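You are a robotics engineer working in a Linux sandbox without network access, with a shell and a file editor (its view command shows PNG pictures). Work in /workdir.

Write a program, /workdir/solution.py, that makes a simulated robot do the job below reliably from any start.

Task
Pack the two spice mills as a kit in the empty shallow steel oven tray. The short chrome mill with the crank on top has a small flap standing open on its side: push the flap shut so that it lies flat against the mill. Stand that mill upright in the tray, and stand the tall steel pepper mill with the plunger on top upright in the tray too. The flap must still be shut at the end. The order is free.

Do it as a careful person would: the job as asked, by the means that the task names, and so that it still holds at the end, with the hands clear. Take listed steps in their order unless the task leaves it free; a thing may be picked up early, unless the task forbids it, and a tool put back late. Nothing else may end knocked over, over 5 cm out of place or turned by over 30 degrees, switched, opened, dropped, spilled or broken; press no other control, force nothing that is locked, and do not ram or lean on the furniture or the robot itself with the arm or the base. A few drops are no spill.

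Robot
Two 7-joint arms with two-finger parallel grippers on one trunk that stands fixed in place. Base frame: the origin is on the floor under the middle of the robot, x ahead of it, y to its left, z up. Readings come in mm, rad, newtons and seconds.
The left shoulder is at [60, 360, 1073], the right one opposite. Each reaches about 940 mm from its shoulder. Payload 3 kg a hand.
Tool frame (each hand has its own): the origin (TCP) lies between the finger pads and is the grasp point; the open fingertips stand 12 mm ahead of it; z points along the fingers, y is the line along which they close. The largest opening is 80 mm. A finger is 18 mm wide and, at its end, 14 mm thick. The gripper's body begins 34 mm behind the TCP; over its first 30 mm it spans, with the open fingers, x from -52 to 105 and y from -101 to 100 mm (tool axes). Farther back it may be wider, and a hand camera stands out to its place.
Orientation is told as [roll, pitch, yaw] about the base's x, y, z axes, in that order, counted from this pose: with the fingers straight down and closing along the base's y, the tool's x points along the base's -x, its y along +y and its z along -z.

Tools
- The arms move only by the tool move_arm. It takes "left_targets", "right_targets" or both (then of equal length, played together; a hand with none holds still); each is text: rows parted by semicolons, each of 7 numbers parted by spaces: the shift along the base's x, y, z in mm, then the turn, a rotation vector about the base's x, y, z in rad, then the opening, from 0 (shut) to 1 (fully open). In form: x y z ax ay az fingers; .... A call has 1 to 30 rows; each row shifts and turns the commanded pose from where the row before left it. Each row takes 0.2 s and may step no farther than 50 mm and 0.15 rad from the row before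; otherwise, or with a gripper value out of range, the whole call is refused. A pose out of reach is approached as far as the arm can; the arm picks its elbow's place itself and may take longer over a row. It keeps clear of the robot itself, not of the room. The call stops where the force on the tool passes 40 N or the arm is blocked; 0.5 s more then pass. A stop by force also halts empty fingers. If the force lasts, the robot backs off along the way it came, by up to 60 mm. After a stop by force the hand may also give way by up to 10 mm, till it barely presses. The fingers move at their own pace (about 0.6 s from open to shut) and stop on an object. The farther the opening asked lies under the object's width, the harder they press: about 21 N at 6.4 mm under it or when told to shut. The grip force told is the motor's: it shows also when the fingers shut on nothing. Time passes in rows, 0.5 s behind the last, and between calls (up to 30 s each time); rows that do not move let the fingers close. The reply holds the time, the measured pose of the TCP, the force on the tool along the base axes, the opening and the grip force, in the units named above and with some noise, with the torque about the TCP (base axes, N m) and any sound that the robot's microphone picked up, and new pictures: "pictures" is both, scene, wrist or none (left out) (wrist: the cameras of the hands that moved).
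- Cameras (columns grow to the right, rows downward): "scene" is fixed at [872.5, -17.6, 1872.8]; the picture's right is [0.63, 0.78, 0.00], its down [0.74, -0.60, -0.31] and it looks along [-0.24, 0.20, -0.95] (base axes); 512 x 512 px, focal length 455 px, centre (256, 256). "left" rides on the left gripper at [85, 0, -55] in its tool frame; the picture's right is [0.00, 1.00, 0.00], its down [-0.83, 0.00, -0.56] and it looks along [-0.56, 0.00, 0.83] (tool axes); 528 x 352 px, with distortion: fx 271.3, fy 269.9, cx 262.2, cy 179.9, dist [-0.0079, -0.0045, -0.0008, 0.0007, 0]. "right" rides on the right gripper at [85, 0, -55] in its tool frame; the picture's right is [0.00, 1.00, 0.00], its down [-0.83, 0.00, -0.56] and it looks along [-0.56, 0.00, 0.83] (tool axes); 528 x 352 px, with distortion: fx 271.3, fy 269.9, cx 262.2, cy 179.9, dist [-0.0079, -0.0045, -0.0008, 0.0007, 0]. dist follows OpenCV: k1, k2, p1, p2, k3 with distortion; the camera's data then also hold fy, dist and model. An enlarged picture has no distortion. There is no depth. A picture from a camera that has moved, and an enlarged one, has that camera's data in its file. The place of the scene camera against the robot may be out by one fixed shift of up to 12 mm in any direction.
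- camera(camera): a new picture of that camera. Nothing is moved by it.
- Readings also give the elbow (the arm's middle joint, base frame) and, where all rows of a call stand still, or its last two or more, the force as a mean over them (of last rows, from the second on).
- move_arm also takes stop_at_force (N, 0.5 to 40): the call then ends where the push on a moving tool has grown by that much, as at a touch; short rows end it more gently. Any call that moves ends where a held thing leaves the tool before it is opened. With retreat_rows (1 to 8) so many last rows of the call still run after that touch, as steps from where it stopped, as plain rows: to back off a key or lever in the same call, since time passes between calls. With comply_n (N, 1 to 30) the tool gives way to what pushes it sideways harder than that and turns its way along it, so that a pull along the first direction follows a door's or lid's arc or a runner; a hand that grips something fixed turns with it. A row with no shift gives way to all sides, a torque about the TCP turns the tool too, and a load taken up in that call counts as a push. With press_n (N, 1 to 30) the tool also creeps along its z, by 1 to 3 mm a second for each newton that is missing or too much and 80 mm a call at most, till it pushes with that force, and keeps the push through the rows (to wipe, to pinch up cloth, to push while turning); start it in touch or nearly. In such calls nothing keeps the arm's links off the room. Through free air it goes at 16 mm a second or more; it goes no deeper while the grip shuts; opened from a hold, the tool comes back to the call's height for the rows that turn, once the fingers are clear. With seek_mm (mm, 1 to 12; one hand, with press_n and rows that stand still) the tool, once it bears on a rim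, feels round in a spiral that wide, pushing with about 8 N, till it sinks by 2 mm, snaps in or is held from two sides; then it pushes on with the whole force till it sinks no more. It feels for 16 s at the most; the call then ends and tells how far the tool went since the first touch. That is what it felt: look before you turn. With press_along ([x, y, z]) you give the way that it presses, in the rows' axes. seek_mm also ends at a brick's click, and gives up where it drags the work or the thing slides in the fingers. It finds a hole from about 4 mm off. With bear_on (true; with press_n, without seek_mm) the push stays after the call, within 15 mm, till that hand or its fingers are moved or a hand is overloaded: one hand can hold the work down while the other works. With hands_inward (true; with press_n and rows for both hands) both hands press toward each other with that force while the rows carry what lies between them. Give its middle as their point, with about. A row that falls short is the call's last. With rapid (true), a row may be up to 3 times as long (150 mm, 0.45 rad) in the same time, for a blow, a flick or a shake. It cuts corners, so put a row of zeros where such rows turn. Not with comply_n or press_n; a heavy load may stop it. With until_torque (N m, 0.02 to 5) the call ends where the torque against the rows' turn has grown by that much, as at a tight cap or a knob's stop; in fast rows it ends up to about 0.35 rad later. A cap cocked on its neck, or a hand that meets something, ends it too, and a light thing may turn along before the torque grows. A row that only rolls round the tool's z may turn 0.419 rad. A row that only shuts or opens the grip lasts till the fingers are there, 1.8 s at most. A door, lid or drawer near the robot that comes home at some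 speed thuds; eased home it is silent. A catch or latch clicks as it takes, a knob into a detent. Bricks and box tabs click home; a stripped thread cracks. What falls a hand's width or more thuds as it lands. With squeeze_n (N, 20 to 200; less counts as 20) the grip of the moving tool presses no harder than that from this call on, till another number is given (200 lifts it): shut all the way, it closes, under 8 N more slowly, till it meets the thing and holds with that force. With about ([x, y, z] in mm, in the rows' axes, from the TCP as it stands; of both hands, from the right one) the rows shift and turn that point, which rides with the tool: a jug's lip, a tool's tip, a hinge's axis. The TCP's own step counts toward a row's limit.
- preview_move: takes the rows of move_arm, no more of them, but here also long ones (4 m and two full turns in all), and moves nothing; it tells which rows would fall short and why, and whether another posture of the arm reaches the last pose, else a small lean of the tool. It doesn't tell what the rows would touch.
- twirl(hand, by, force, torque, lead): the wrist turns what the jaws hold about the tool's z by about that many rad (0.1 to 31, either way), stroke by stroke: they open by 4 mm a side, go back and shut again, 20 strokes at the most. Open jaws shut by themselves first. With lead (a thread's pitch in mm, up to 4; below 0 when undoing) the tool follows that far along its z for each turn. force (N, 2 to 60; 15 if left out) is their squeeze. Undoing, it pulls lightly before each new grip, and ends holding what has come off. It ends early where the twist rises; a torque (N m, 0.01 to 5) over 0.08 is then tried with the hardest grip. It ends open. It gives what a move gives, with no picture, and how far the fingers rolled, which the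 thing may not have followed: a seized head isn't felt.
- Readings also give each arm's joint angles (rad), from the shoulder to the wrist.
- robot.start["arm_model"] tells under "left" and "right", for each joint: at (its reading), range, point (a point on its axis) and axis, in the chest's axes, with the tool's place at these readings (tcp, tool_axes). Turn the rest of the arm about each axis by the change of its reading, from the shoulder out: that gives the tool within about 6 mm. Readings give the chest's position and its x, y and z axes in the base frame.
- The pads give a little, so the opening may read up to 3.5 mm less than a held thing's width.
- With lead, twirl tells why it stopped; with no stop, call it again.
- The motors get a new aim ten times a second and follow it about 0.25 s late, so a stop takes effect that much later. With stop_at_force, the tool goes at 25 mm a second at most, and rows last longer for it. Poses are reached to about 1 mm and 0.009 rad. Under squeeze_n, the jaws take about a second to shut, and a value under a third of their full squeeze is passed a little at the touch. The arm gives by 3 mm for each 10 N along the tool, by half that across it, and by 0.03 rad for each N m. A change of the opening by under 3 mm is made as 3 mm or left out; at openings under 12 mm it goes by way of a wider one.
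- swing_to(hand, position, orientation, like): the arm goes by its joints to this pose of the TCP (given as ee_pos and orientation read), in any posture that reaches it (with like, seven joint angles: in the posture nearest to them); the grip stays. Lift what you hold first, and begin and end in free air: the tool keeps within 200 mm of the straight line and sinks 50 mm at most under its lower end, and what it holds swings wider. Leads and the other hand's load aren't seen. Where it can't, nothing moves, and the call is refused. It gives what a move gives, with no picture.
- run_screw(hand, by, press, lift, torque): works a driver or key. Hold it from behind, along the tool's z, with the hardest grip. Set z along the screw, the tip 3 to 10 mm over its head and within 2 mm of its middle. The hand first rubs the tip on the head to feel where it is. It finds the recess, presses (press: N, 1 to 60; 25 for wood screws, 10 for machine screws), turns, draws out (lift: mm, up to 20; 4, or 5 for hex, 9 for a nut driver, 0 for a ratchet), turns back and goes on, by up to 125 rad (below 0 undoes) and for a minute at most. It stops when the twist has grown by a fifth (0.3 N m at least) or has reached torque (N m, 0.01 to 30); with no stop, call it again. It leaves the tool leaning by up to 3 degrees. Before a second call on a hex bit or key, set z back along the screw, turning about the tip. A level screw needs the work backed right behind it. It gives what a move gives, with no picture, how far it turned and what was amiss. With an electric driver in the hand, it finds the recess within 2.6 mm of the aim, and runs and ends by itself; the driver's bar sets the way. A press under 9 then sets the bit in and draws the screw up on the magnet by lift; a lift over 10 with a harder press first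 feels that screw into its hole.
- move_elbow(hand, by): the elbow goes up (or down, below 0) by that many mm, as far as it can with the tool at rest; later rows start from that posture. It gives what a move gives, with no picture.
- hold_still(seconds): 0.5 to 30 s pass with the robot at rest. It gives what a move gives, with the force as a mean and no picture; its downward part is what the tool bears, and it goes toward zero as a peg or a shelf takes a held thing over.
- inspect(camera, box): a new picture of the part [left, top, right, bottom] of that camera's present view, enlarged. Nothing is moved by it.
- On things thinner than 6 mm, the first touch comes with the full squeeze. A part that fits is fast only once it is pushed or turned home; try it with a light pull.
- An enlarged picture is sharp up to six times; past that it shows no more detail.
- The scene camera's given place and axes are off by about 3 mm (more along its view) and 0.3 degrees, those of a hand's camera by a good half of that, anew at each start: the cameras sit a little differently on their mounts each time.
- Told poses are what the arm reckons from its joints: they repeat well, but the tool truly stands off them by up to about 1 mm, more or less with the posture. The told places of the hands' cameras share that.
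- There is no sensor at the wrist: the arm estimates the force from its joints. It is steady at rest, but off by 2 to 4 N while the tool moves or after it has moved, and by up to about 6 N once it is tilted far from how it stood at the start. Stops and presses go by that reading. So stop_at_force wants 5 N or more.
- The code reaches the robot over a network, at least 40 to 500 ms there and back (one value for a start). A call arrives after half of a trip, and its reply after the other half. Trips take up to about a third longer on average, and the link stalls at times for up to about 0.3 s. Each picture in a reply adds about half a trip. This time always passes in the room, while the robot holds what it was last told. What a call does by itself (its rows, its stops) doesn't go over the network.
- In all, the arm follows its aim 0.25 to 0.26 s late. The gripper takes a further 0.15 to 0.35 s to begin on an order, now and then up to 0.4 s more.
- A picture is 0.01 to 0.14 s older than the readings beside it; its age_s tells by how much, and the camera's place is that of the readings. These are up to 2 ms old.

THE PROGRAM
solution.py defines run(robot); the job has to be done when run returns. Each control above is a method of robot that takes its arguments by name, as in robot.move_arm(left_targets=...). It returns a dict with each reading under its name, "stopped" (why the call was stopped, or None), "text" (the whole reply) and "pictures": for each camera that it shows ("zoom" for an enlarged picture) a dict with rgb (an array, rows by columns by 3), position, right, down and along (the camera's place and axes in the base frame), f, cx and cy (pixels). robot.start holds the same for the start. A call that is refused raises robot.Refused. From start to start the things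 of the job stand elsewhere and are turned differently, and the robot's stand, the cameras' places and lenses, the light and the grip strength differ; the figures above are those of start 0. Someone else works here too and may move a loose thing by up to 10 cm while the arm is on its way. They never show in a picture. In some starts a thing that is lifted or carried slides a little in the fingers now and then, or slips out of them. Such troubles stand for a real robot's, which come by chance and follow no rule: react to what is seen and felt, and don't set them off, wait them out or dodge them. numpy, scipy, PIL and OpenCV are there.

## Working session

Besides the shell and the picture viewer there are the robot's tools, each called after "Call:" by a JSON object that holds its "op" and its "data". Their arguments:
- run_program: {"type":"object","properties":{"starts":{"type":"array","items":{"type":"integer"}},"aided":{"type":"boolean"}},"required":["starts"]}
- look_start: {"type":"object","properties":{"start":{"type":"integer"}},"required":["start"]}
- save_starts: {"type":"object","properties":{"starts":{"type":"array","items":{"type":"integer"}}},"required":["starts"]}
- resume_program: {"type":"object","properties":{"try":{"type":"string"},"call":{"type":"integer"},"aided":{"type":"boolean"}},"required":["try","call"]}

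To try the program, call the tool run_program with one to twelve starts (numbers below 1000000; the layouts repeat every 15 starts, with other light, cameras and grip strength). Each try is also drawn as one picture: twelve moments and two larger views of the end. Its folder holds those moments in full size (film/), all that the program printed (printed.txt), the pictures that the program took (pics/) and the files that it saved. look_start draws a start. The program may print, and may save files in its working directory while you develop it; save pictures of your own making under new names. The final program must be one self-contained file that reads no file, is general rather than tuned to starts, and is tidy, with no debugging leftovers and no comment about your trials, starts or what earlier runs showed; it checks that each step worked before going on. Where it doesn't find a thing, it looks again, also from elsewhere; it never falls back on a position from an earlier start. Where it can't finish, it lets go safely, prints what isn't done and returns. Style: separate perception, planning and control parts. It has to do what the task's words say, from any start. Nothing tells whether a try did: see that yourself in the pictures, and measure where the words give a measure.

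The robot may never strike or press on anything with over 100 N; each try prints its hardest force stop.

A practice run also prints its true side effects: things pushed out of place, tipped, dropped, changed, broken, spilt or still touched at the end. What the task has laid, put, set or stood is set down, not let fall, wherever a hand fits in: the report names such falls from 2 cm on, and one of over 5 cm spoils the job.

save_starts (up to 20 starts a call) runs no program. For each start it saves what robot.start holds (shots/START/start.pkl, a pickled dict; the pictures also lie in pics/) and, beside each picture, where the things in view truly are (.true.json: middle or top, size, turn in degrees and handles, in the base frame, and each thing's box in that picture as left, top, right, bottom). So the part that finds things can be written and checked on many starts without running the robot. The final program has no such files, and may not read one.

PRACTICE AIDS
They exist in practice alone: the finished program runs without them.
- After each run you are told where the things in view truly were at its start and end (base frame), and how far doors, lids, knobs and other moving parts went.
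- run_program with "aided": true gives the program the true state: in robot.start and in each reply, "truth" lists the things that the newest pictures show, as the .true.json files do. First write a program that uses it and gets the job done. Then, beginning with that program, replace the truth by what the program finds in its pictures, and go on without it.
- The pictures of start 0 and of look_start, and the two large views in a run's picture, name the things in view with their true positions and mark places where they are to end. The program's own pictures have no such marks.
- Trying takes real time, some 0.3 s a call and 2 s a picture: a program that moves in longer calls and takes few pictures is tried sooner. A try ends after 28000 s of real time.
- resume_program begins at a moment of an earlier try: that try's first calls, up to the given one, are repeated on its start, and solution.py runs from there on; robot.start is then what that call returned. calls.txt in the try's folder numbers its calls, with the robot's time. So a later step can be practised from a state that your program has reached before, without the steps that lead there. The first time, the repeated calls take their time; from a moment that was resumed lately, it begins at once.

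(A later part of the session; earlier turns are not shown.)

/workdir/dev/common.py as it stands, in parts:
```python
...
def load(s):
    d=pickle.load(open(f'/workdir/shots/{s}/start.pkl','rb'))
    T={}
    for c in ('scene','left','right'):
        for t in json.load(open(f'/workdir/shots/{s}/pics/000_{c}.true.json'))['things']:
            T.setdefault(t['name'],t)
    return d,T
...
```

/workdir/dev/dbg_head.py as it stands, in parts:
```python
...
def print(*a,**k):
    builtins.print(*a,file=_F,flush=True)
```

```bash
cd /workdir; cat dev/parts/50_plan.py; cat dev/aided_job.py
```

```text
HAND_CAMERA_AT = np.array([85.0, 0.0, -55.0])
HAND_CAMERA_AXES = unit([[0, 1, 0], [-0.827, 0, -0.563], [-0.563, 0, 0.827]])


class Chain:
    """Kinematics and bulk of one arm. All methods work on batches of postures."""

    HAND = [((0, y, z), r) for y in (-84, -42, 0, 42, 84) for z, r in ((-53, 21), (-85, 26))] + [
        ((-36, 0, -54), 19), ((-36, 0, -72), 19), ((94, 0, -63), 22), ((55, 0, -82), 12),
        ((0, 48, 2), 13), ((0, -48, 2), 13), ((0, 55, -22), 15), ((0, -55, -22), 15)]

    def __init__(self, start, name):
        model = start['arm_model'][name]
        chest, origin = np.array(start['chest axes']).T, np.array(start['chest position'])
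        self.zero = np.array(model['at'])
        self.low, self.high = np.array(model['range']).T
        self.points = np.array(model['point']) @ chest.T + origin
        self.axes = unit(np.array(model['axis']) @ chest.T)
        self.tcp = chest @ model['tcp'] + origin
        self.tool = Rotation.from_matrix(chest @ np.array(model['tool_axes']).T).as_matrix()
        self.skew = np.cross(np.eye(3), self.axes[:, None])
        self.shoulder = self.points[1]

        elbow, wrist, ahead = self.points[3], self.points[5], self.tool[:, 2]
        forearm = self.axes[4] * np.sign(self.axes[4] @ (wrist - elbow))
        offset = (self.tcp - wrist) - ahead * (ahead @ (self.tcp - wrist))
        housing = unit(np.cross(ahead, offset))
        balls = [(2, elbow + k * self.axes[3], 68) for k in (-45, 45)]
        balls += [(4, wrist + a * forearm + b * housing, r) for a, b, r in (
            (-290, 0, 62), (-230, 0, 62), (-180, 35, 55), (-130, 80, 40), (-70, 88, 42),
            (0, 78, 56), (0, 30, 58))]
        balls += [(5, wrist, 52), (5, wrist + offset / 2, 50)]
        balls += [(5, self.tcp - back * ahead, 48) for back in (135, 170, 205, 245)]
        balls += [(6, self.tcp + self.tool @ (x, 70, -124), 22) for x in (-14, 14)]
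        self.is_hand = np.arange(len(balls) + len(self.HAND)) >= len(balls)
        balls += [(6, self.tcp + self.tool @ centre, r) for centre, r in self.HAND]
        self.link, self.centres, self.radii = (np.array(column) for column in zip(*balls))

    def _links(self, q):
        d = (q - self.zero)[..., None, None]
        joints = np.eye(3) + np.sin(d) * self.skew + (1 - np.cos(d)) * (self.skew @ self.skew)
        turns, shifts = [np.eye(3)], [0.0]
        for i, point in enumerate(self.points):
            shifts.append(shifts[-1] + (turns[-1] @ (point - joints[:, i] @ point)[..., None])[..., 0])
            turns.append(turns[-1] @ joints[:, i])
        return np.stack(turns[1:], 1), np.stack(shifts[1:], 1)

    def pose(self, q):
        """TCP, tool axes and Jacobian (metres, radians)."""
        turns, shifts = self._links(q)
        tcp = turns[:, 6] @ self.tcp + shifts[:, 6]
        axes = (turns @ self.axes[..., None])[..., 0]
        points = (turns @ self.points[..., None])[..., 0] + shifts
        columns = np.concatenate([np.cross(axes, tcp[:, None] - points) / 1000, axes], 2)
        return tcp, turns[:, 6] @ self.tool, columns.swapaxes(1, 2)

    def balls(self, q):
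        turns, shifts = self._links(q)
        return np.concatenate([self.centres[self.link == i] @ turns[:, i].swapaxes(1, 2) + shifts[:, i, None]
                               for i in np.unique(self.link)], 1)

    def solve(self, q, tcp, axes, rounds):
        """Least joint motion to the pose, as the robot does it. Gives postures and their ease (0: missed)."""
        for done in range(rounds + 1):
            at, tool, jac = self.pose(q)
            error = np.concatenate([(tcp - at) / 1000, turn_between(tool, axes)], 1)
            gram = jac @ jac.swapaxes(1, 2)
            if done < rounds:
                step = (jac.swapaxes(1, 2) @ np.linalg.solve(gram + 1e-4 * np.eye(6), error[..., None]))[..., 0]
                q = np.clip(q + step / np.abs(2 * step).max(1, keepdims=True).clip(1), self.low, self.high)
        reached = (np.linalg.norm(error[:, :3], axis=1) < 0.002) & (np.linalg.norm(error[:, 3:], axis=1) < 0.01)
        limits = np.minimum(q - self.low, self.high - q).min(1) / 0.3
        agility = np.sqrt(np.linalg.det(gram).clip(0)) / 0.035
        return q, np.where(reached, np.minimum(limits, agility), 0.0)


def side_axes(heading, tilt):
    """Tool axes for fingers that point along `heading`, dipped by `tilt`, with the camera on top."""
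    z = level(heading) * math.cos(tilt) - UP * math.sin(tilt)
    y = level(heading - math.pi / 2)
    return np.stack([np.cross(y, z), y, z], -1)


def camera_pose(eye, target):
    """TCP and tool axes that put the hand camera at `eye`, looking at `target`, fingers on the far side."""
    along = unit(target - eye)
    right = unit(np.cross(UP, along))
    axes = np.column_stack([right, np.cross(along, right), along]) @ HAND_CAMERA_AXES
    return eye - axes @ HAND_CAMERA_AT, axes


def gap_to_posts(centres, radii, posts):
    """Least gap between balls (..., n, 3) and upright posts given as rows of x, y, top, radius."""
    if not len(posts):
        return np.full(centres.shape[:-2], np.inf)
    posts = np.asarray(posts)
    d = centres[..., None, :] - posts[:, :3]
    aside, above = np.hypot(d[..., 0], d[..., 1]) - posts[:, 3], d[..., 2]
    return (np.hypot(aside.clip(0), above.clip(0)) - radii[:, None]).min((-1, -2))


@dataclass
class Pick:
    arm: str
    posture: np.ndarray
    heading: float
    side: int
    score: float


@dataclass
class Place:
    spot: np.ndarray
    heading: float
    score: float


class Planner:
    """Chooses arm, posture and headings so that a whole pick and place stays easy and clear."""

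    CLUTTER = 45.0
    HOVER = 290.0
    BACK = 110.0
    LIFT = 36.0
    GOOD = 0.3

    def __init__(self, start, facing):
        self.chains = {name: Chain(start, name) for name in ('left', 'right')}
        self.facing = facing
        self.random = np.random.default_rng(0)
        self.trunk = [(*chain.shoulder[:2], chain.shoulder[2] + 90, 100) for chain in self.chains.values()]

    def trace(self, arm, q, path, posts, own=()):
        """Follows straight legs through (tcp, axes) poses. Gives the last postures and the worst margin met (1: ample)."""
        chain = self.chains[arm]
        margin = np.ones(len(q))
        links = ~chain.is_hand
        for goal, axes in path:
            tcp, tool, _ = chain.pose(q)
            twist = turn_between(tool, axes)
            steps = int(max(np.linalg.norm(goal - tcp, axis=1).max() / 40, np.linalg.norm(twist, axis=1).max() / 0.2)) + 1
            for k in np.arange(1, steps + 1) / steps:
                q, ease = chain.solve(q, tcp + k * (goal - tcp), turn(k * twist) @ tool, 2)
                balls = chain.balls(q)
                height = (balls[:, links, 2] - chain.radii[links]).min(1) - COUNTER_Z
                margin = np.min([margin, ease, (height - self.CLUTTER) / 20,
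                                 gap_to_posts(balls, chain.radii, posts) / 35,
                                 gap_to_posts(balls[:, links], chain.radii[links], own) / 35,
                                 gap_to_posts(balls[:, 4:], chain.radii[4:], self.trunk) / 35], axis=0)
        return q, margin

    def grip_point(self, kind, foot, heading):
        return foot + UP * kind.grip_height - kind.setback * side_axes(heading, kind.tilt)[..., 2]

    def approach(self, kind, foot, heading):
        """Hover, look and front positions of the TCP before a grip."""
        grip, ahead = self.grip_point(kind, foot, heading), level(heading)
        back = grip - self.BACK * ahead
        return back + UP * (self.HOVER - kind.grip_height), back + UP * 70, grip - 55 * ahead

    def _aside(self, heading):
        """Penalty for reaching in from behind the things, where the clutter stands."""
        off = np.abs(wrap(heading - self.facing))
        return 0.05 * off + 1.5 * (off - math.radians(95)).clip(0)

    def headings(self, mill):
        """Rows of heading, side of the flap (0: not to be pushed) and penalty."""
        if mill.flap_open:
            return np.array([(mill.yaw + side * (math.pi / 2 + skew), side, 0.9 * skew)
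                             for side in (-1, 1) for skew in np.radians([0, 12, 24])])
        headings = self.facing + np.radians(np.arange(-105, 106, 15))
        return np.array([(h, 0, 0.0) for h in headings])

    def picks(self, arm, now, mill, others):
        chain, kind = self.chains[arm], mill.kind
        options = self.headings(mill)
        options = options[self._aside(options[:, 0]) < 0.9]
        heading, side, cost = np.repeat(options, 1200 // len(options), axis=0).T
        grip, axes = self.grip_point(kind, mill.foot, heading), side_axes(heading, kind.tilt)
        q, ease = chain.solve(self.random.uniform(chain.low, chain.high, (len(heading), 7)), grip, axes, 25)
        keep = np.unique(np.c_[np.round(q / 0.25), heading][ease > self.GOOD], axis=0, return_index=True)[1]
        keep = np.flatnonzero(ease > self.GOOD)[keep]
        if not len(keep):
            return None
        q, heading, side, cost, grip, axes = (a[keep] for a in (q, heading, side, cost, grip, axes))
        path = [(p, axes) for p in (grip, *self.approach(kind, mill.foot, heading)[::-1])]
        hover, margin = self.trace(arm, q, path, others, mill.posts())
        cost = cost + self._aside(heading) + 0.02 * np.abs(hover - now).sum(1)
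        best = [i for i in np.argsort(cost - margin)[:14] if margin[i] > self.GOOD]
        return [a[best] for a in (q, hover, heading, side, margin, cost)] if best else None

    def carries(self, arm, q, heading, mill, spots, others):
        """For each gripping posture: the best spot and heading to set the mill down, their margin and penalty."""
        kind = mill.kind
        ends = self.facing + np.radians(np.arange(-105, 106, 15))
        i, j, k = (a.ravel() for a in np.meshgrid(range(len(q)), range(len(spots)), range(len(ends)), indexing='ij'))
        end, spot, swing = ends[k], spots[j, :3], wrap(ends[k] - heading[i])
        axes, grip = side_axes(end, kind.tilt), self.grip_point(kind, spot, end)
        lifted = self.grip_point(kind, mill.foot, heading[i]) + UP * self.LIFT
        hover, _, front = self.approach(kind, spot, end)
        path = [(lifted, side_axes(heading[i], kind.tilt)), (grip + UP * self.LIFT, axes),
                (grip, axes), (front, axes), (hover, axes)]
        margin = self.trace(arm, q[i], path, others)[1]
        own = mill.posts()
        for t in np.linspace(0, 1, 15):
            arms = own[:, :3] - mill.foot
            moved = (mill.foot + t * (spot - mill.foot))[:, None] + np.einsum('nij,kj->nki', turn(t * swing[:, None] * UP), arms)
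            moved[..., 2] = COUNTER_Z
            margin = np.minimum(margin, gap_to_posts(moved, own[:, 3], others) / 25)
        cost = spots[j, 3] + self._aside(end) + 0.08 * np.abs(swing) + 9 * (np.abs(swing) > 2.6)
        best = (margin - cost - 9 * (margin < self.GOOD)).reshape(len(q), -1).argmax(1) + np.arange(len(q)) * len(spots) * len(ends)
        return spot[best], end[best], margin[best], cost[best]

    def pick(self, postures, mill, spots, others):
        found = []
        for arm, now in postures.items():
            if np.linalg.norm(mill.foot - self.chains[arm].shoulder) > 980:
                continue
            picks = self.picks(arm, now, mill, others)
            if picks is None:
                continue
            q, hover, heading, side, margin, cost = picks
            if len(spots):
                _, _, onward, extra = self.carries(arm, q, heading, mill, spots, others)
                cost = cost + np.where(onward > self.GOOD, extra, 2)
                margin = np.where(onward > self.GOOD, np.minimum(margin, onward), margin)
            cost = cost + np.linalg.norm(mill.foot - self.chains[arm].shoulder) / 1200
            i = np.argmax(margin - cost)
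            found.append(Pick(arm, hover[i], wrap(heading[i]), int(side[i]), margin[i] - cost[i]))
        return max(found, key=lambda p: p.score, default=None)

    def place(self, arm, posture, heading, mill, spots, others):
        spot, end, margin, cost = (a[0] for a in self.carries(arm, posture[None], np.array([heading]), mill, spots, others))
        return Place(spot, end, margin - cost) if margin > self.GOOD / 2 else None

    def viewpoint(self, arm, eye, target):
        """An elbow-up posture with the hand camera at `eye`, looking at `target`, or None."""
        chain = self.chains[arm]
        tcp, axes = camera_pose(eye, target)
        swivel, roll = (a.ravel() for a in np.meshgrid([-0.3, 0, 0.3], [-2.5, -0.8, 0.9]))
        seeds = np.tile([0, -0.4, 0, 2.1, 0, 1.4, 0], (len(roll), 1))
        seeds[:, 0] = bearing(tcp - chain.shoulder) * np.sign(chain.axes[0, 2]) + swivel
        seeds[:, 6] = roll
        q, ease = chain.solve(seeds.clip(chain.low, chain.high), tcp, axes, 30)
        score = ease.clip(0, 1) - 0.2 * np.abs(q[:, 2]) - 0.1 * np.abs(q[:, 4])
        return q[score.argmax()] if ease[score.argmax()] > self.GOOD else None

    def rest(self, arm, centre):
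        """A posture drawn back and outward, from which the hand camera overlooks the work."""
        shoulder = self.chains[arm].shoulder
        for outward in np.radians([50, 35, 20, 0]):
            eye = shoulder + 330 * level(self.facing + np.sign(shoulder[1]) * outward)
            posture = self.viewpoint(arm, np.array([*eye[:2], COUNTER_Z + 470]), centre)
            if posture is not None:
                return posture
        return self.chains[arm].zero

    def transit(self, arm, now, goal):
        """Postures that lead from `now` to `goal` with the arm above everything that stands on the counter."""
        chain = self.chains[arm]
        legs = int(np.abs(goal - now).max() / 0.9) + 1
        q = now + np.arange(1, legs + 1)[:, None] / legs * (goal - now)
        for _ in range(3):
            tcp, axes, _ = chain.pose(q)
            lack = (COUNTER_Z + self.HOVER - (chain.balls(q)[..., 2] - chain.radii)[:, 4:].min(1)).clip(0)
            q = chain.solve(q, tcp + lack[:, None] * UP, axes, 4)[0]
        return [*q[:-1], goal]


import pickle
LOG=[]
def shot(robot,cams,tag):
    T={}
    for c in cams:
        r=robot.camera(camera=c); tr=r['truth'] if isinstance(r['truth'],list) else r['truth']['things']
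        for t in tr: T[t['name']]=t
        LOG.append(dict(tag=tag,cam=c,pic=r['pictures'][c],truth=tr,t=r['time_s'] if 'time_s' in r else None))
    STATE.update(T)
    for e in LOG[-len(cams):]:
        pic=e['pic']
        if tag in('rest','end'): which=(0,1)
        elif tag[:-1] in('hover','look','after') and e['cam']!='scene': which=(int(tag[-1]),)
        else: continue
        for i in which:
            M=things()[i]; d=M.foot+UP*M.kind.height*.55-pic['position']; z=d@pic['along']
            u=pic['cx']+pic['f']*(d@pic['right'])/z; v=pic['cy']+pic['f']*(d@pic['down'])/z
            h=105*pic['f']/z; H,W=pic['rgb'].shape[:2]
            box=[int(max(0,u-h)),int(max(0,v-h)),int(min(W,u+h)),int(min(H,v+h))]
            if box[2]-box[0]>15 and box[3]-box[1]>15:
                r=robot.inspect(camera=e['cam'],box=box); LOG.append(dict(tag=tag,cam=e['cam'],zoom=i,pic=r['pictures']['zoom'],truth=e['truth']))
    def f(n,*k): return [T[n].get(x) for x in k] if n in T else None
    print(tag,'| crank',f('chrome crank mill','centre','yaw','tilt'),f('mill hatch','now'),f('mill crank','now'),'tall',f('steel pepper mill','centre','tilt'),f('pepper mill barrel','centre'),'tray',f('oven tray','centre','yaw'))
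    return T
STATE={}
def things():
    T=STATE; m=T['chrome crank mill']; az=math.radians(m['yaw']-90)
    A=Mill(CRANK_MILL,np.array([*m['centre'][:2],m['foot_top_z'][0]]),az,az-CRANK_TO_FLAP,math.radians(T['mill hatch']['now']) if 'mill hatch' in T else 0.7)
    b=T.get('steel pepper mill') or T['pepper mill barrel']
    B=Mill(TALL_MILL,np.array([*b['centre'][:2],900.]))
    return A,B,Tray(np.array([*T['oven tray']['centre'][:2],900.]),math.radians(T['oven tray']['yaw']))
def run(robot):
    try: run2(robot)
    finally: pickle.dump(LOG,open('log.pkl','wb'))
def run2(robot):
    np.set_printoptions(precision=2,suppress=True,linewidth=200)
    sc=robot.start['pictures']['scene']; ctr=sc['position']+sc['along']*(900-sc['position'][2])/sc['along'][2]
    P=Planner(robot.start,bearing(ctr)); arms={n:Arm(robot,n,P) for n in ('left','right')}
    for t in robot.start['truth'] if isinstance(robot.start['truth'],list) else robot.start['truth']['things']: STATE[t['name']]=t
    def park(a):
        if a.tcp[2]<1190: a.move(np.array([*a.tcp[:2],1200.]))
        a.swing(P.rest(a.name,ctr))
    for a in arms.values(): park(a)
    shot(robot,('scene','left','right'),'rest')
    P.facing=bearing(things()[2].centre)
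    for idx in (0,1):
      for attempt in range(4):
        th=things(); M,O,tr=th[idx],th[1-idx],th[2]; K=M.kind
        if tr.holds(M) and not M.flap_open: break
        if STATE[('chrome crank mill','steel pepper mill')[idx]]['tilt']>10: print('FALLEN'); return
        away=O.foot if idx==0 else None
        p=P.pick({n:a.posture for n,a in arms.items()},M,tr.spots(away),O.posts()); print(p)
        a=arms[p.arm]; cams=(a.name,'scene')
        for b in arms.values():
            if b is not a and np.abs(b.posture-P.rest(b.name,ctr)).max()>.3: park(b)
        a.swing(p.posture); ax=side_axes(p.heading,K.tilt); moved=False
        fd=level(M.yaw) if p.side else np.zeros(3); side=p.side*ax[:,1]
        skew=abs(wrap(p.heading-M.yaw))-math.pi/2 if p.side else 0
        for w,tag,off in zip(P.approach(K,M.foot,p.heading),('hover','look','front'),(0,12,12)):
            a.move(w+off*side,ax); shot(robot,cams,f'{tag}{idx}')
            if np.linalg.norm(things()[idx].foot-M.foot)>4: moved=True; break
        if moved:
            print('MOVED'); a.move(np.array([*a.tcp[:2],1195.])); continue
        g=P.grip_point(K,M.foot,p.heading); hd=level(p.heading)
        if p.side:
            a.move(g+12*side-hd*42*math.sin(skew),ax,step=12); shot(robot,cams[:1],'entry')
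            a.move(g-7*side-hd*25*math.sin(skew),ax,step=3)
            a.move(g+1.7*side,ax,step=4)
        else: a.move(g,ax,step=12)
        shot(robot,cams[:1],f'around{idx}')
        a.jaws(0.0); shot(robot,cams[:1],f'grip{idx}')
        ok=a.move(a.tcp+UP*P.LIFT,ax,step=10); shot(robot,cams,f'lift{idx}')
        if ok:
            tr=things()[2]
            pl=P.place(a.name,a.posture,p.heading,M,tr.spots(away),O.posts()); print(pl)
            ax=side_axes(pl.heading,K.tilt); hd=level(pl.heading); g=P.grip_point(K,pl.spot,pl.heading)
            ok=a.move(g+UP*P.LIFT,ax,step=20); shot(robot,cams,f'over{idx}')
        if ok:
            a.move(g+UP*25,ax,step=10); a.move(g-UP*5,ax,step=2,stop_at_force=7); shot(robot,cams[:1],f'down{idx}')
        else: shot(robot,('left','right'),'lost')
        a.jaws(.75,.85,1.0)
        a.move(a.tcp-55*hd,step=12); shot(robot,cams,f'back{idx}')
        a.move(a.tcp-55*hd+70*UP,step=25); shot(robot,cams[:1],f'after{idx}')
        a.move(np.array([*a.tcp[:2],1195.]))
    for a in arms.values(): park(a)
    shot(robot,('scene','left','right'),'end')
```

```bash
cd /workdir; ls runs/007_start2701; cat runs/007_start2701/dbg.txt | cut -c1-260 | head -80; cat runs/007_start2701/calls.txt | cut -c1-160 | head -90
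```

```text
calls.txt
dbg.txt
film
film.png
log.pkl
pics
printed.txt
solution.py
  left swung [-0.73 -0.64 -0.06  1.96  0.31  1.96 -1.9 ] [-0.71 -0.64 -0.06  1.96  0.3   1.95 -1.89]
  right swung [-0.74 -0.64 -0.06  1.96  0.3   1.96 -1.9 ] [-0.73 -0.64 -0.06  1.96  0.3   1.95 -1.9 ]
rest | crank [[555.0, 191.0, 957.0], 9.0, 0] [40.0] None tall [[700.0, -260.0, 944.0], 0] None tray [[626.0, -3.0, 909.0], 167.0]
Pick(arm='right', posture=array([-0.67, -0.94,  1.45,  2.13, -0.05,  0.24, -2.05]), heading=np.float64(0.15707963267948966), side=1, score=np.float64(0.20437253164184632))
  right swung [-0.67 -0.92  1.45  2.12 -0.11  0.24 -2.01] [-0.67 -0.94  1.45  2.13 -0.05  0.24 -2.05]
  right to [ 442.6  173.2 1191.4] err [ 0.3 -0.5 -0.2] gap 80.1 F [1.1 1.3 0.7] q [-0.67 -0.92  1.45  2.13 -0.11  0.23 -2.01]
hover0 | crank [[555.0, 191.0, 957.0], 9.0, 0] [40.0] [-0.0] tall [[700.0, -260.0, 944.0], 0] None tray [[626.0, -3.0, 909.0], 167.0]
  right to [ 444.5  161.4 1038.4] err [-0.8  0.2  0.2] gap 80.1 F [-0.2  0.9  1.9] q [-0.77 -1.13  1.67  2.26 -0.09  0.02 -1.77]
look0 | crank [[555.0, 191.0, 957.0], 9.0, 0] [40.0] [-0.0] tall [[700.0, -260.0, 944.0], 0] None tray [[626.0, -3.0, 909.0], 167.0]
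  right to [498.8 170.  968.4] err [ 0.2  0.1 -0.3] gap 80.1 F [0.2 0.8 2. ] q [-1.   -1.26  1.8   2.12 -0.07 -0.07 -1.68]
front0 | crank [[555.0, 191.0, 957.0], 9.0, 0] [40.0] [-0.0] tall [[700.0, -260.0, 944.0], 0] None tray [[626.0, -3.0, 909.0], 167.0]
  right to [553.2 178.6 968.4] err [ 0.1 -0.2  0.6] gap 80.1 F [0.3 0.5 2.3] q [-1.17 -1.26  1.83  1.98 -0.1  -0.08 -1.69]
entry | crank [[555.0, 191.0, 957.0], 9.0, 0] [40.0] [-0.0] tall [[700.0, -260.0, 944.0], 0] None tray [[626.0, -3.0, 909.0], 167.0]
  right to [550.2 197.3 968.4] err [-0.2 -0.2 -0.1] gap 80.1 F [0.9 0.7 1.2] q [-1.17 -1.27  1.86  1.92  0.   -0.03 -1.78]
  right to [551.6 188.7 968.4] err [0.5 0.1 0.2] gap 80.1 F [0.  2.2 0.8] q [-1.17 -1.28  1.85  1.95  0.   -0.06 -1.78]
around0 | crank [[555.0, 191.0, 957.0], 9.0, 0] [18.5] [-0.0] tall [[700.0, -260.0, 944.0], 0] None tray [[626.0, -3.0, 909.0], 167.0]
  right jaws 46.9 F [0.8 1.7 1.6]
grip0 | crank [[554.0, 192.0, 958.0], 9.0, 0] [-0.0] [-0.0] tall [[700.0, -260.0, 944.0], 0] None tray [[626.0, -3.0, 909.0], 167.0]
  right to [ 551.5  188.9 1004.3] err [ 0.3  0.  -0.6] gap 46.9 F [ 1.   1.1 -1.9] q [-1.15 -1.2   1.82  1.96 -0.03 -0.03 -1.81]
lift0 | crank [[554.0, 192.0, 993.0], 9.0, 0] [-0.0] [-0.0] tall [[700.0, -260.0, 944.0], 0] None tray [[626.0, -3.0, 909.0], 167.0]
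Place(spot=array([567.61,  33.06, 901.  ]), heading=np.float64(-0.004792295581258625), score=np.float64(0.9320502457391402))
  right to [ 563.9   33.1 1005.4] err [-0.4  0.1  0.4] gap 47.8 F [ 0.8  1.2 -2.2] q [-1.07 -1.16  1.72  2.33 -0.08 -0.17 -1.77]
over0 | crank [[564.0, 34.0, 981.0], 1.0, 7] [-0.0] [-0.0] tall [[700.0, -260.0, 944.0], 0] [[700.0, -260.0, 1026.0]] tray [[626.0, -3.0, 909.0], 167.0]
  right to [563.9  33.1 994.4] err [ 0.1 -0.4 -0.5] gap 47.8 F [ 0.5 -0.2 -0.7] q [-1.09 -1.19  1.74  2.33 -0.07 -0.2  -1.75]
STOP right stopped in row 6 (right hand): the force on the tool changed by as much as was asked; the commanded pose now lies on the row's line, as far along as the tool got
  right to [563.9  33.1 964.4] err [ 0.1 -0.7 23.8] gap 47.1 F [ 0.9  0.5 -1.7] q [-1.09 -1.2   1.75  2.33 -0.07 -0.2  -1.74]
down0 | crank [[565.0, 34.0, 964.0], 0.0, 6] [-0.0] [-0.0] tall [[700.0, -260.0, 944.0], 0] [[700.0, -260.0, 1026.0]] tray [[626.0, -3.0, 909.0], 167.0]
  right jaws 80.1 F [ 1.5  1.2 -0.1]
  right to [509.3  33.1 987.7] err [-0.3 -0.5  1.3] gap 80.1 F [ 0.8  0.  -0.9] q [-0.9  -1.21  1.71  2.46 -0.06 -0.16 -1.7 ]
back0 | crank [[533.0, 18.0, 962.0], -22.0, 0] [0.0] [-0.2] tall [[700.0, -260.0, 944.0], 0] [[700.0, -260.0, 1026.0]] tray [[626.0, -3.0, 909.0], 167.0]
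  right to [ 454.    32.9 1059. ] err [-0.3  0.3 -0.4] gap 80.1 F [1.1 0.5 0.6] q [-0.63 -1.1   1.5   2.56 -0.12 -0.   -1.78]
after0 | crank [[295.0, 49.0, 422.0], 163.0, 55] [0.0] None tall [[700.0, -260.0, 944.0], 0] [[700.0, -260.0, 1026.0]] tray [[628.0, -3.0, 909.0], 168.0]
  right to [ 453.7   33.2 1195. ] err [0.2 0.3 0.1] gap 80.1 F [0.5 1.3 0.4] q [-0.48 -0.95  1.2   2.45 -0.17  0.2  -2.01]
FALLEN
1 1.8 s swing_to
2 3.5 s swing_to
3 5.3 s swing_to
4 7.2 s swing_to
5 9.1 s swing_to
6 11.1 s swing_to
7 11.2 s camera
8 11.5 s camera
9 11.7 s camera
10 11.9 s inspect
11 12.2 s inspect
12 12.4 s inspect
13 12.6 s inspect
14 12.9 s inspect
15 13.1 s inspect
16 18.9 s swing_to
17 21.0 s swing_to
18 22.0 s move_arm
19 22.1 s camera
20 22.4 s camera
21 22.6 s inspect
22 24.5 s move_arm
23 24.6 s camera
24 24.9 s camera
25 25.1 s inspect
26 26.4 s move_arm
27 26.6 s camera
28 26.8 s camera
29 28.6 s move_arm
30 28.8 s camera
31 30.9 s move_arm
32 32.1 s move_arm
33 32.3 s camera
34 34.2 s move_arm
35 34.4 s camera
36 35.9 s move_arm
37 36.1 s camera
38 36.3 s camera
39 38.8 s move_arm
40 38.9 s camera
41 39.2 s camera
42 40.3 s move_arm
43 42.1 s move_arm
44 42.3 s camera
45 44.6 s move_arm
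46 46.3 s move_arm
47 46.5 s camera
48 46.7 s camera
49 48.2 s move_arm
50 48.4 s camera
51 49.9 s move_arm
```

View /workdir/runs/007_start2701/film.png

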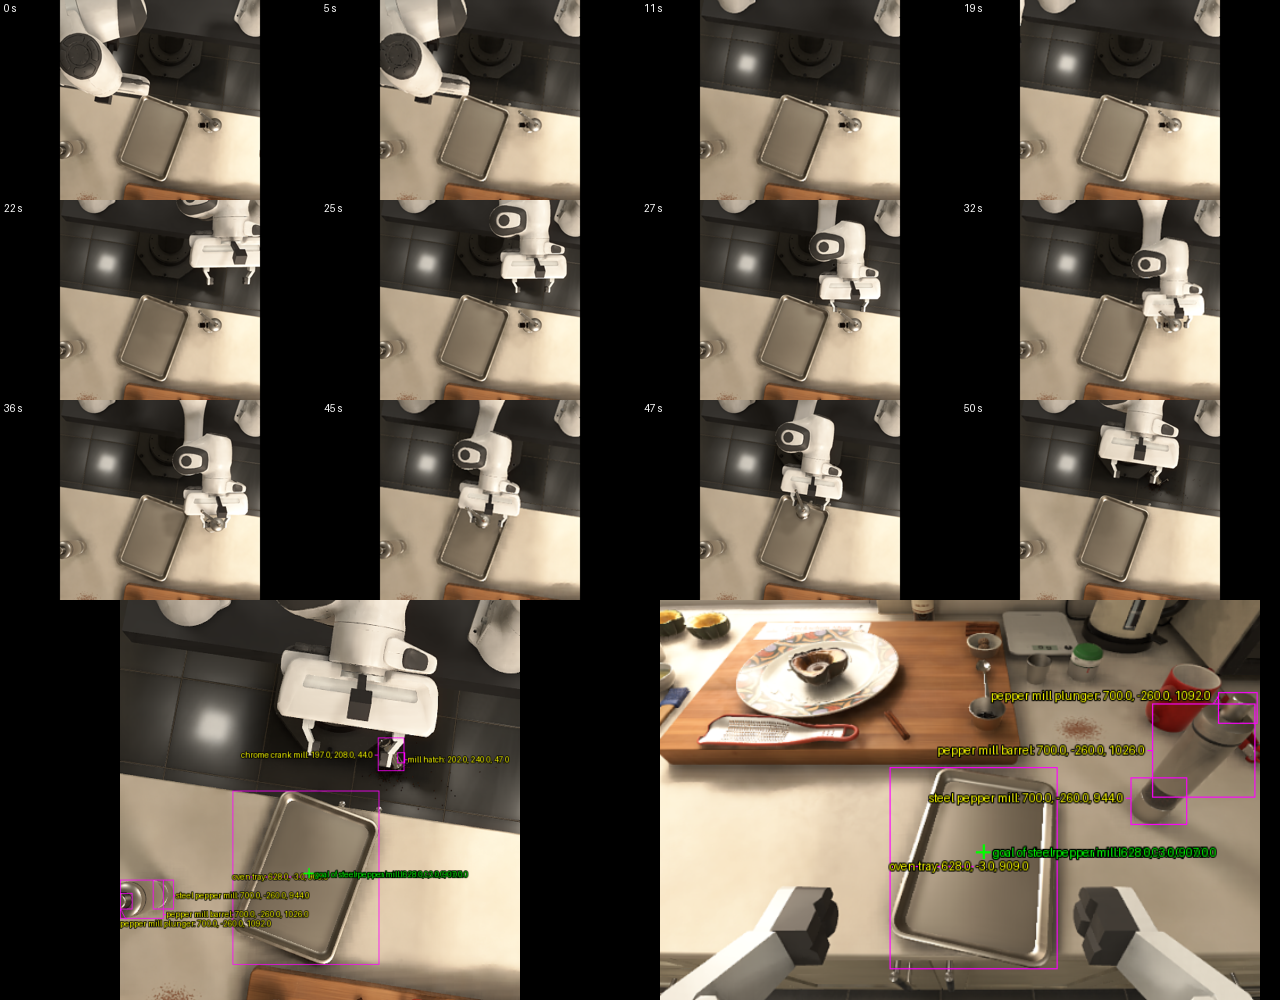

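```bash
cd /workdir; cat runs/007_start2701/printed.txt | cut -c1-600 | head -30; python3 -c "
import pickle,numpy as np,cv2
L=pickle.load(open('runs/007_start2701/log.pkl','rb'))
ims=[]
for e in L:
    if e['tag'] in ('grip0','lift0','over0','down0','back0','after0') and e['cam']=='right' and 'zoom' not in e:
        im=e['pic']['rgb'][::-1,::-1].copy(); cv2.putText(im,e['tag'],(5,20),0,.7,(255,0,0),2); ims.append(im)
        print(e['tag'],[t for t in e['truth'] if t['name']=='chrome crank mill'])
m=np.vstack([np.hstack(ims[:3]),np.hstack(ims[3:6])]); cv2.imwrite('dev/a.png',m[...,::-1])
"
```

```text
grip0 [{'name': 'chrome crank mill', 'centre': [554.0, 192.0, 958.0], 'size': [51.0, 51.0, 115.0], 'yaw': 9.0, 'tilt': 0, 'foot_top_z': [900.0, 1015.0]}]
lift0 [{'name': 'chrome crank mill', 'centre': [554.0, 192.0, 993.0], 'size': [51.0, 51.0, 115.0], 'yaw': 9.0, 'tilt': 0, 'foot_top_z': [935.0, 1050.0]}]
over0 [{'name': 'chrome crank mill', 'centre': [564.0, 34.0, 981.0], 'size': [51.0, 51.0, 115.0], 'yaw': 1.0, 'tilt': 7, 'foot_top_z': [920.0, 1042.0]}]
down0 [{'name': 'chrome crank mill', 'centre': [565.0, 34.0, 964.0], 'size': [51.0, 51.0, 115.0], 'yaw': 0.0, 'tilt': 6, 'foot_top_z': [904.0, 1024.0]}]
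back0 [{'name': 'chrome crank mill', 'centre': [533.0, 18.0, 962.0], 'size': [51.0, 51.0, 115.0], 'yaw': -22.0, 'tilt': 0, 'foot_top_z': [904.0, 1019.0]}]
after0 [{'name': 'chrome crank mill', 'centre': [295.0, 49.0, 422.0], 'size': [51.0, 51.0, 115.0], 'yaw': 163.0, 'tilt': 55, 'foot_top_z': [364.0, 481.0]}]
```

View /workdir/dev/a.png

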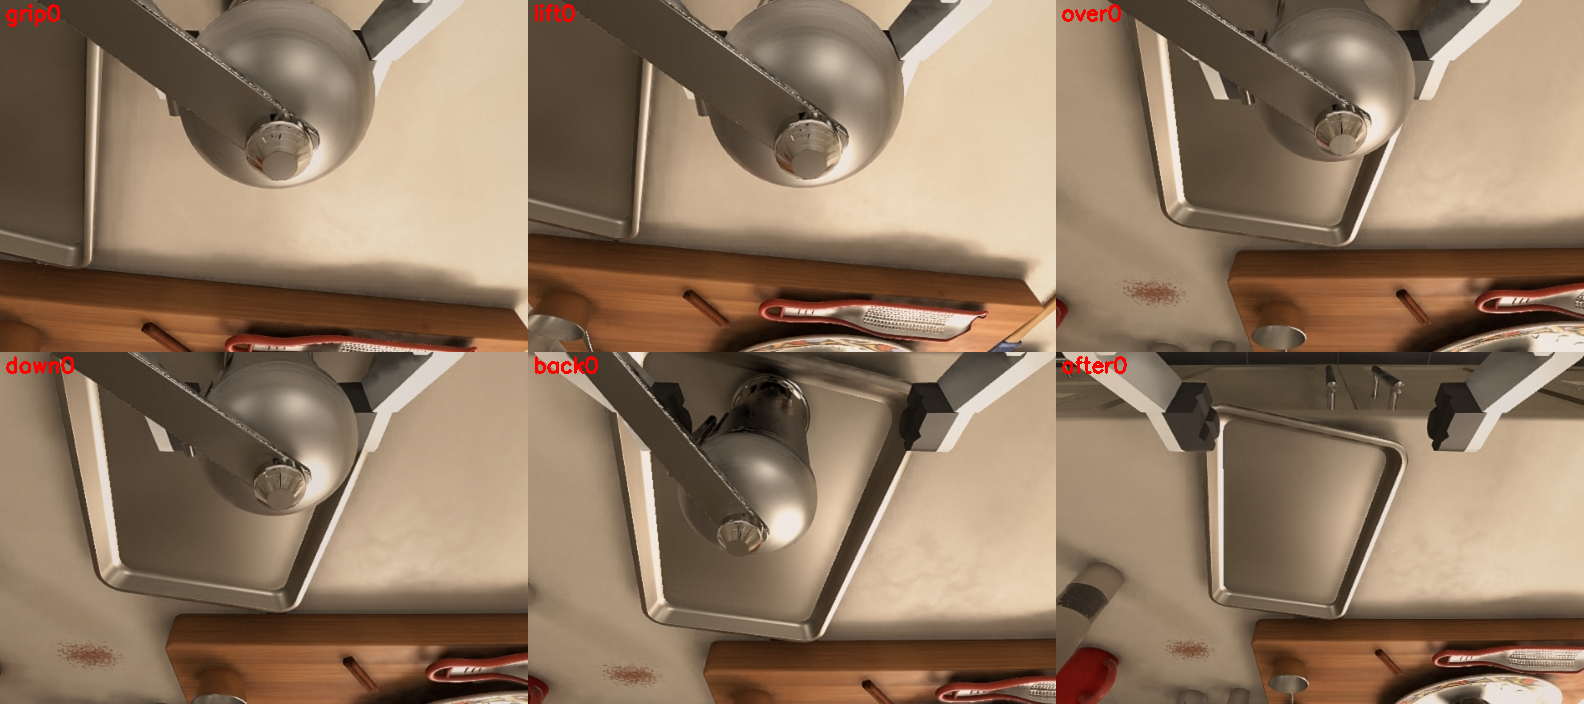

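```bash
cd /workdir; ls runs/007_start2701/film; python3 -c "
import pickle,numpy as np,cv2,glob
L=pickle.load(open('runs/007_start2701/log.pkl','rb'))
ims=[]
for e in L:
    if e['tag'] in ('lift0','over0','back0') and e['cam']=='scene' and 'zoom' not in e:
        p=e['pic']; t=[t for t in e['truth'] if t['name']=='chrome crank mill'][0]
        d=np.array(t['centre'])+[0,0,50]-p['position']; z=d@p['along']; u=int(p['cx']+p['f']*(d@p['right'])/z); v=int(p['cy']+p['f']*(d@p['down'])/z)
        im=cv2.resize(p['rgb'][v-60:v+40,u-60:u+40],None,fx=5,fy=5,interpolation=cv2.INTER_CUBIC); cv2.putText(im,e['tag'],(5,20),0,.7,(255,0,0),2); ims.append(im)
cv2.imwrite('dev/a.png',np.hstack(ims)[...,::-1])
E=pickle.load(open('runs/002_start0/ex1.pkl','rb')); print(type(E), len(E))
print([ (k if not isinstance(k,dict) else list(k.keys())[:6]) for k in E][:20])
"
```

```text
00_0s.png
01_5s.png
02_11s.png
03_19s.png
04_22s.png
05_25s.png
06_27s.png
07_32s.png
08_36s.png
09_45s.png
10_47s.png
11_50s.png
<class 'list'> 16
[['position', 'right', 'down', 'along', 'f', 'cx'], ['position', 'right', 'down', 'along', 'f', 'cx'], ['position', 'right', 'down', 'along', 'f', 'cx'], ['position', 'right', 'down', 'along', 'f', 'cx'], ['position', 'right', 'down', 'along', 'f', 'cx'], ['position', 'right', 'down', 'along', 'f', 'cx'], ['position', 'right', 'down', 'along', 'f', 'cx'], ['position', 'right', 'down', 'along', 'f', 'cx'], ['position', 'right', 'down', 'along', 'f', 'cx'], ['position', 'right', 'down', 'along', 'f', 'cx'], ['position', 'right', 'down', 'along', 'f', 'cx'], ['position', 'right', 'down', 'along', 'f', 'cx'], ['position', 'right', 'down', 'along', 'f', 'cx'], ['position', 'right', 'down', 'along', 'f', 'cx'], ['position', 'right', 'down', 'along', 'f', 'cx'], ['position',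 'right', 'down', 'along', 'f', 'cx']]
```

View /workdir/dev/a.png

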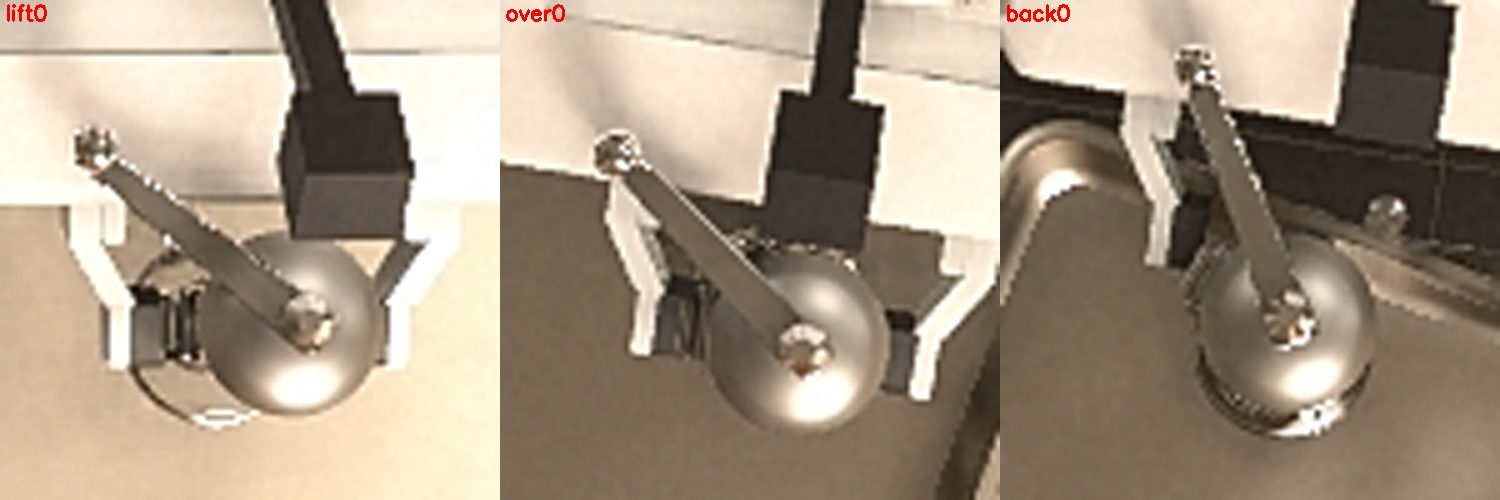

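```bash
cd /workdir; cat dev/common.py; cat > dev/mont.py <<'E'
import pickle,numpy as np,cv2,sys
def mont(ims,cols,name,size=None):
    if size: ims=[cv2.resize(i,size,interpolation=cv2.INTER_AREA) for i in ims]
    H=max(i.shape[0] for i in ims); W=max(i.shape[1] for i in ims)
    ims=[np.pad(i,((0,H-i.shape[0]),(0,W-i.shape[1]),(0,0))) for i in ims]
    while len(ims)%cols: ims.append(np.zeros_like(ims[0]))
    m=np.vstack([np.hstack(ims[i:i+cols]) for i in range(0,len(ims),cols)])
    cv2.imwrite(name,m[...,::-1])
def lab(im,t):
    im=np.ascontiguousarray(im).copy(); cv2.putText(im,t,(5,18),0,.6,(255,0,0),2); return im
E
python3 -c "
import sys; sys.path.insert(0,'dev')
from mont import *
ims=[]
for r in ('007_start3302','007_start5524','007_start7746'):
    L=pickle.load(open(f'runs/{r}/log.pkl','rb'))
    for e in L:
        if e['tag']=='rest' and 'zoom' not in e: 
            im=e['pic']['rgb']
            ims.append(lab(im if e['cam']=='scene' else im[::-1,::-1],r+e['cam']))
mont(ims,3,'dev/a.png')
"
```

```text
import pickle, json, numpy as np, cv2, glob
def load(s):
    d=pickle.load(open(f'/workdir/shots/{s}/start.pkl','rb'))
    T={}
    for c in ('scene','left','right'):
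        for t in json.load(open(f'/workdir/shots/{s}/pics/000_{c}.true.json'))['things']:
            T.setdefault(t['name'],t)
    return d,T
def proj(p,X):
    d=np.asarray(X,float)-p['position']; z=d@p['along']; x=d@p['right']/z; y=d@p['down']/z
    if 'dist' in p:
        k1,k2,p1,p2,k3=p['dist']; r=x*x+y*y; s=1+k1*r+k2*r*r+k3*r**3
        x,y=x*s+2*p1*x*y+p2*(r+2*x*x),y*s+p1*(r+2*y*y)+2*p2*x*y
    return np.stack([p['cx']+p['f']*x,p['cy']+p.get('fy',p['f'])*y],-1)
def rectify(p,o,ex,ey,xr,yr,s,grid=10):
    xs=np.arange(xr[0],xr[1],1/s); ys=np.arange(yr[1],yr[0],-1/s)
    X=np.asarray(o)+xs[None,:,None]*np.asarray(ex)+ys[:,None,None]*np.asarray(ey)
    uv=(proj(p,X)-0.5).astype(np.float32)
    im=cv2.remap(p['rgb'],uv[...,0],uv[...,1],cv2.INTER_CUBIC).copy()
    if grid:
        for x in range(int(np.ceil(xr[0]/grid))*grid,xr[1],grid):
            for y in range(int(np.ceil(yr[0]/grid))*grid,yr[1],grid):
                cv2.circle(im,(int((x-xr[0])*s),int((yr[1]-y)*s)),1,(0,255,0) if x and y%50 else (255,0,0),-1)
        for y in range(int(np.ceil(yr[0]/grid))*grid,yr[1],grid): cv2.putText(im,str(y),(0,int((yr[1]-y)*s)+4),0,0.35,(0,0,255),1)
    return im
def save(n,im): cv2.imwrite('/workdir/dev/'+n,im[...,::-1])
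```

View /workdir/dev/a.png

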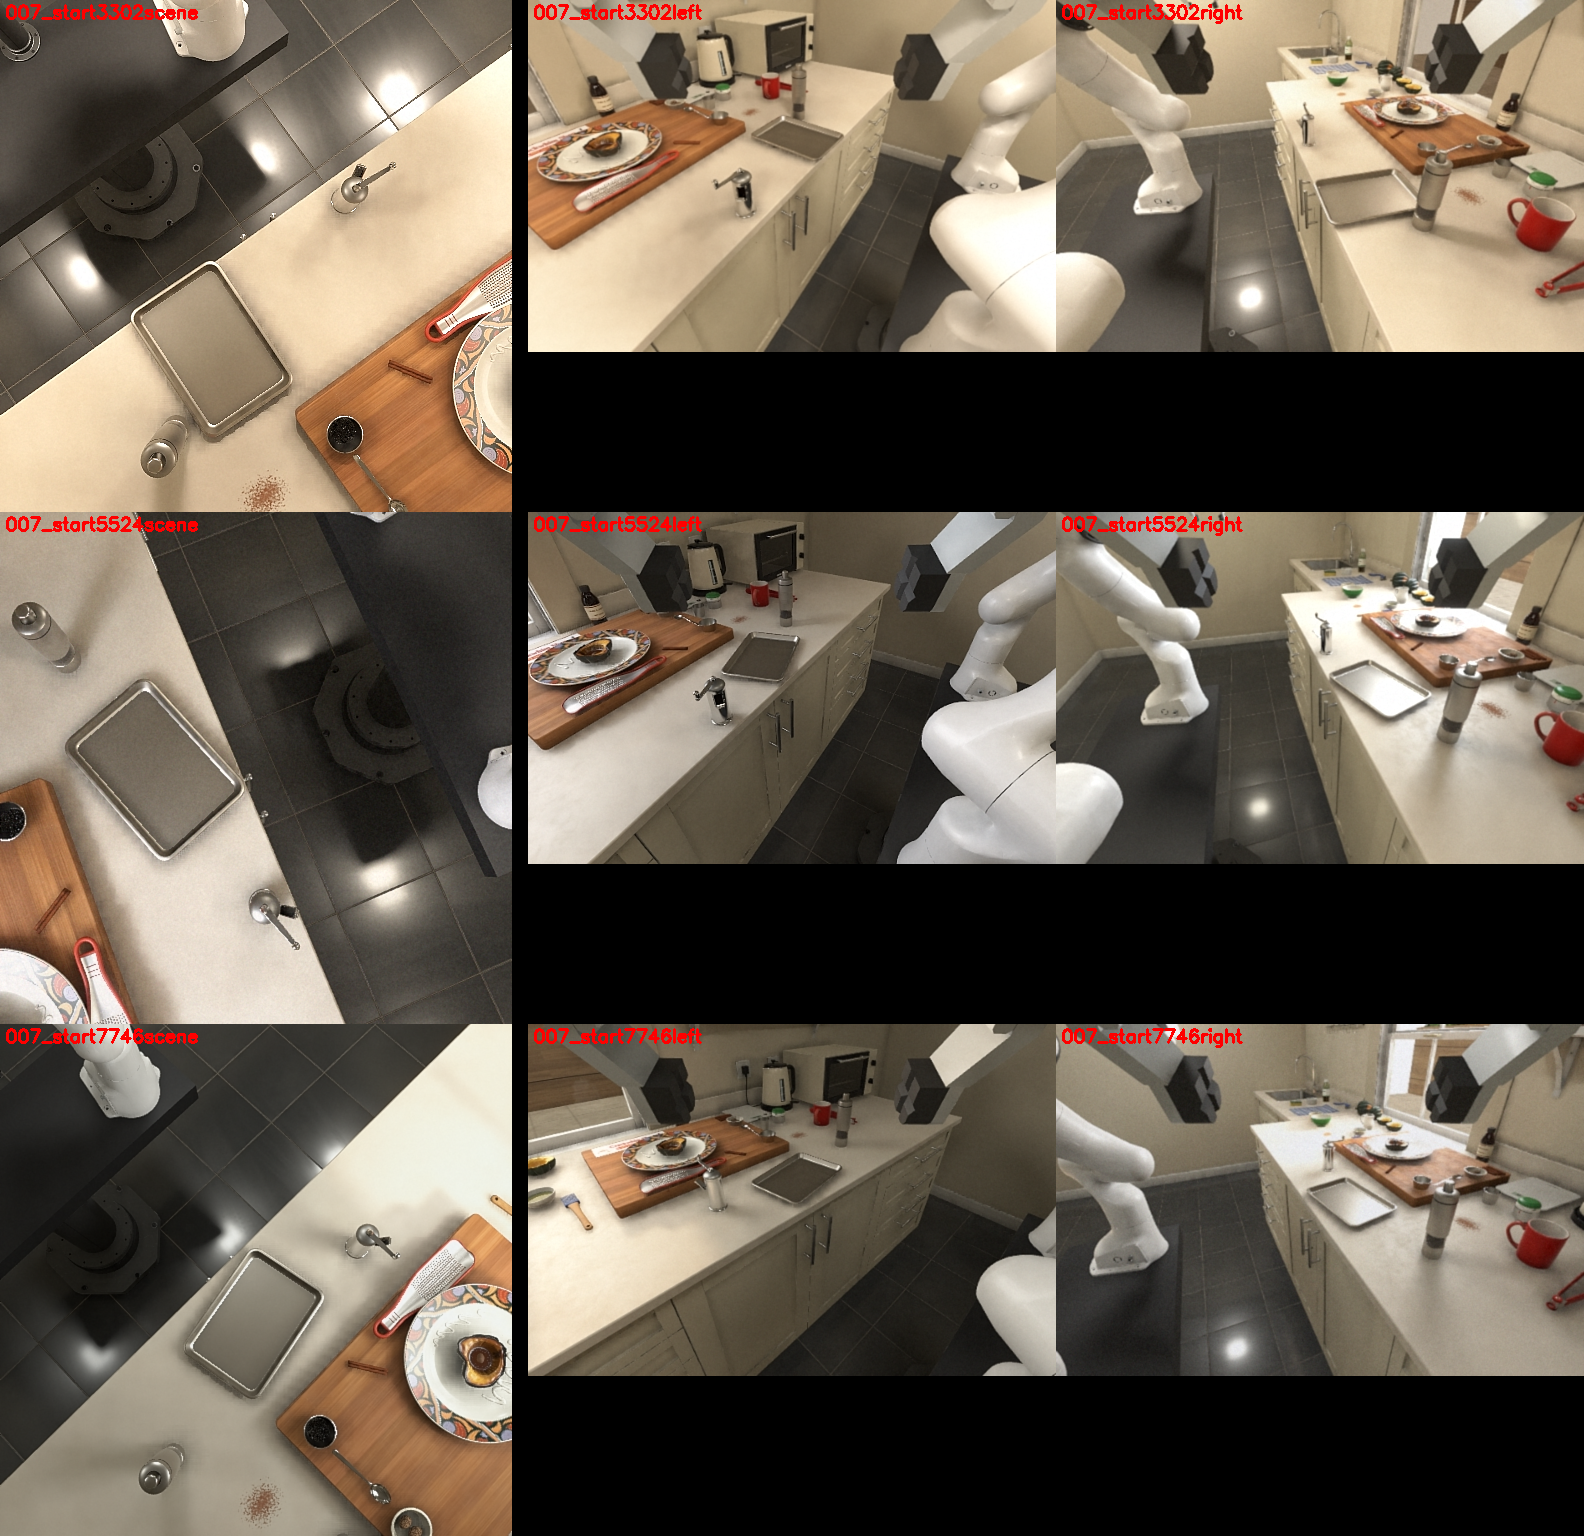

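```bash
cd /workdir; python3 -c "
import sys; sys.path.insert(0,'dev')
from mont import *
ims=[]
for r in ('007_start3302','007_start5524','007_start7746','007_start8857'):
    L=pickle.load(open(f'runs/{r}/log.pkl','rb'))
    for e in L:
        if e['tag']=='rest' and 'zoom' in e: 
            im=e['pic']['rgb']
            if e['cam']!='scene': im=im[::-1,::-1]; w=im.shape[1]; h=im.shape[0]; im=im[:,(w-h)//2:(w+h)//2] if w>h else im
            ims.append(cv2.resize(im,(262,262),interpolation=cv2.INTER_AREA))
    print(len(ims))
mont(ims,6,'dev/a.png')
ims=[]
for r in ('007_start3302','007_start5524','007_start7746'):
    L=pickle.load(open(f'runs/{r}/log.pkl','rb'))
    for e in L:
        if e['tag'] in('hover0','look0','hover1','look1') and 'zoom' not in e and e['cam']!='scene': 
            ims.append(lab(e['pic']['rgb'][::-1,::-1],e['tag']))
mont(ims,4,'dev/b.png',(396,264))
"
```

```text
6
12
18
24
```

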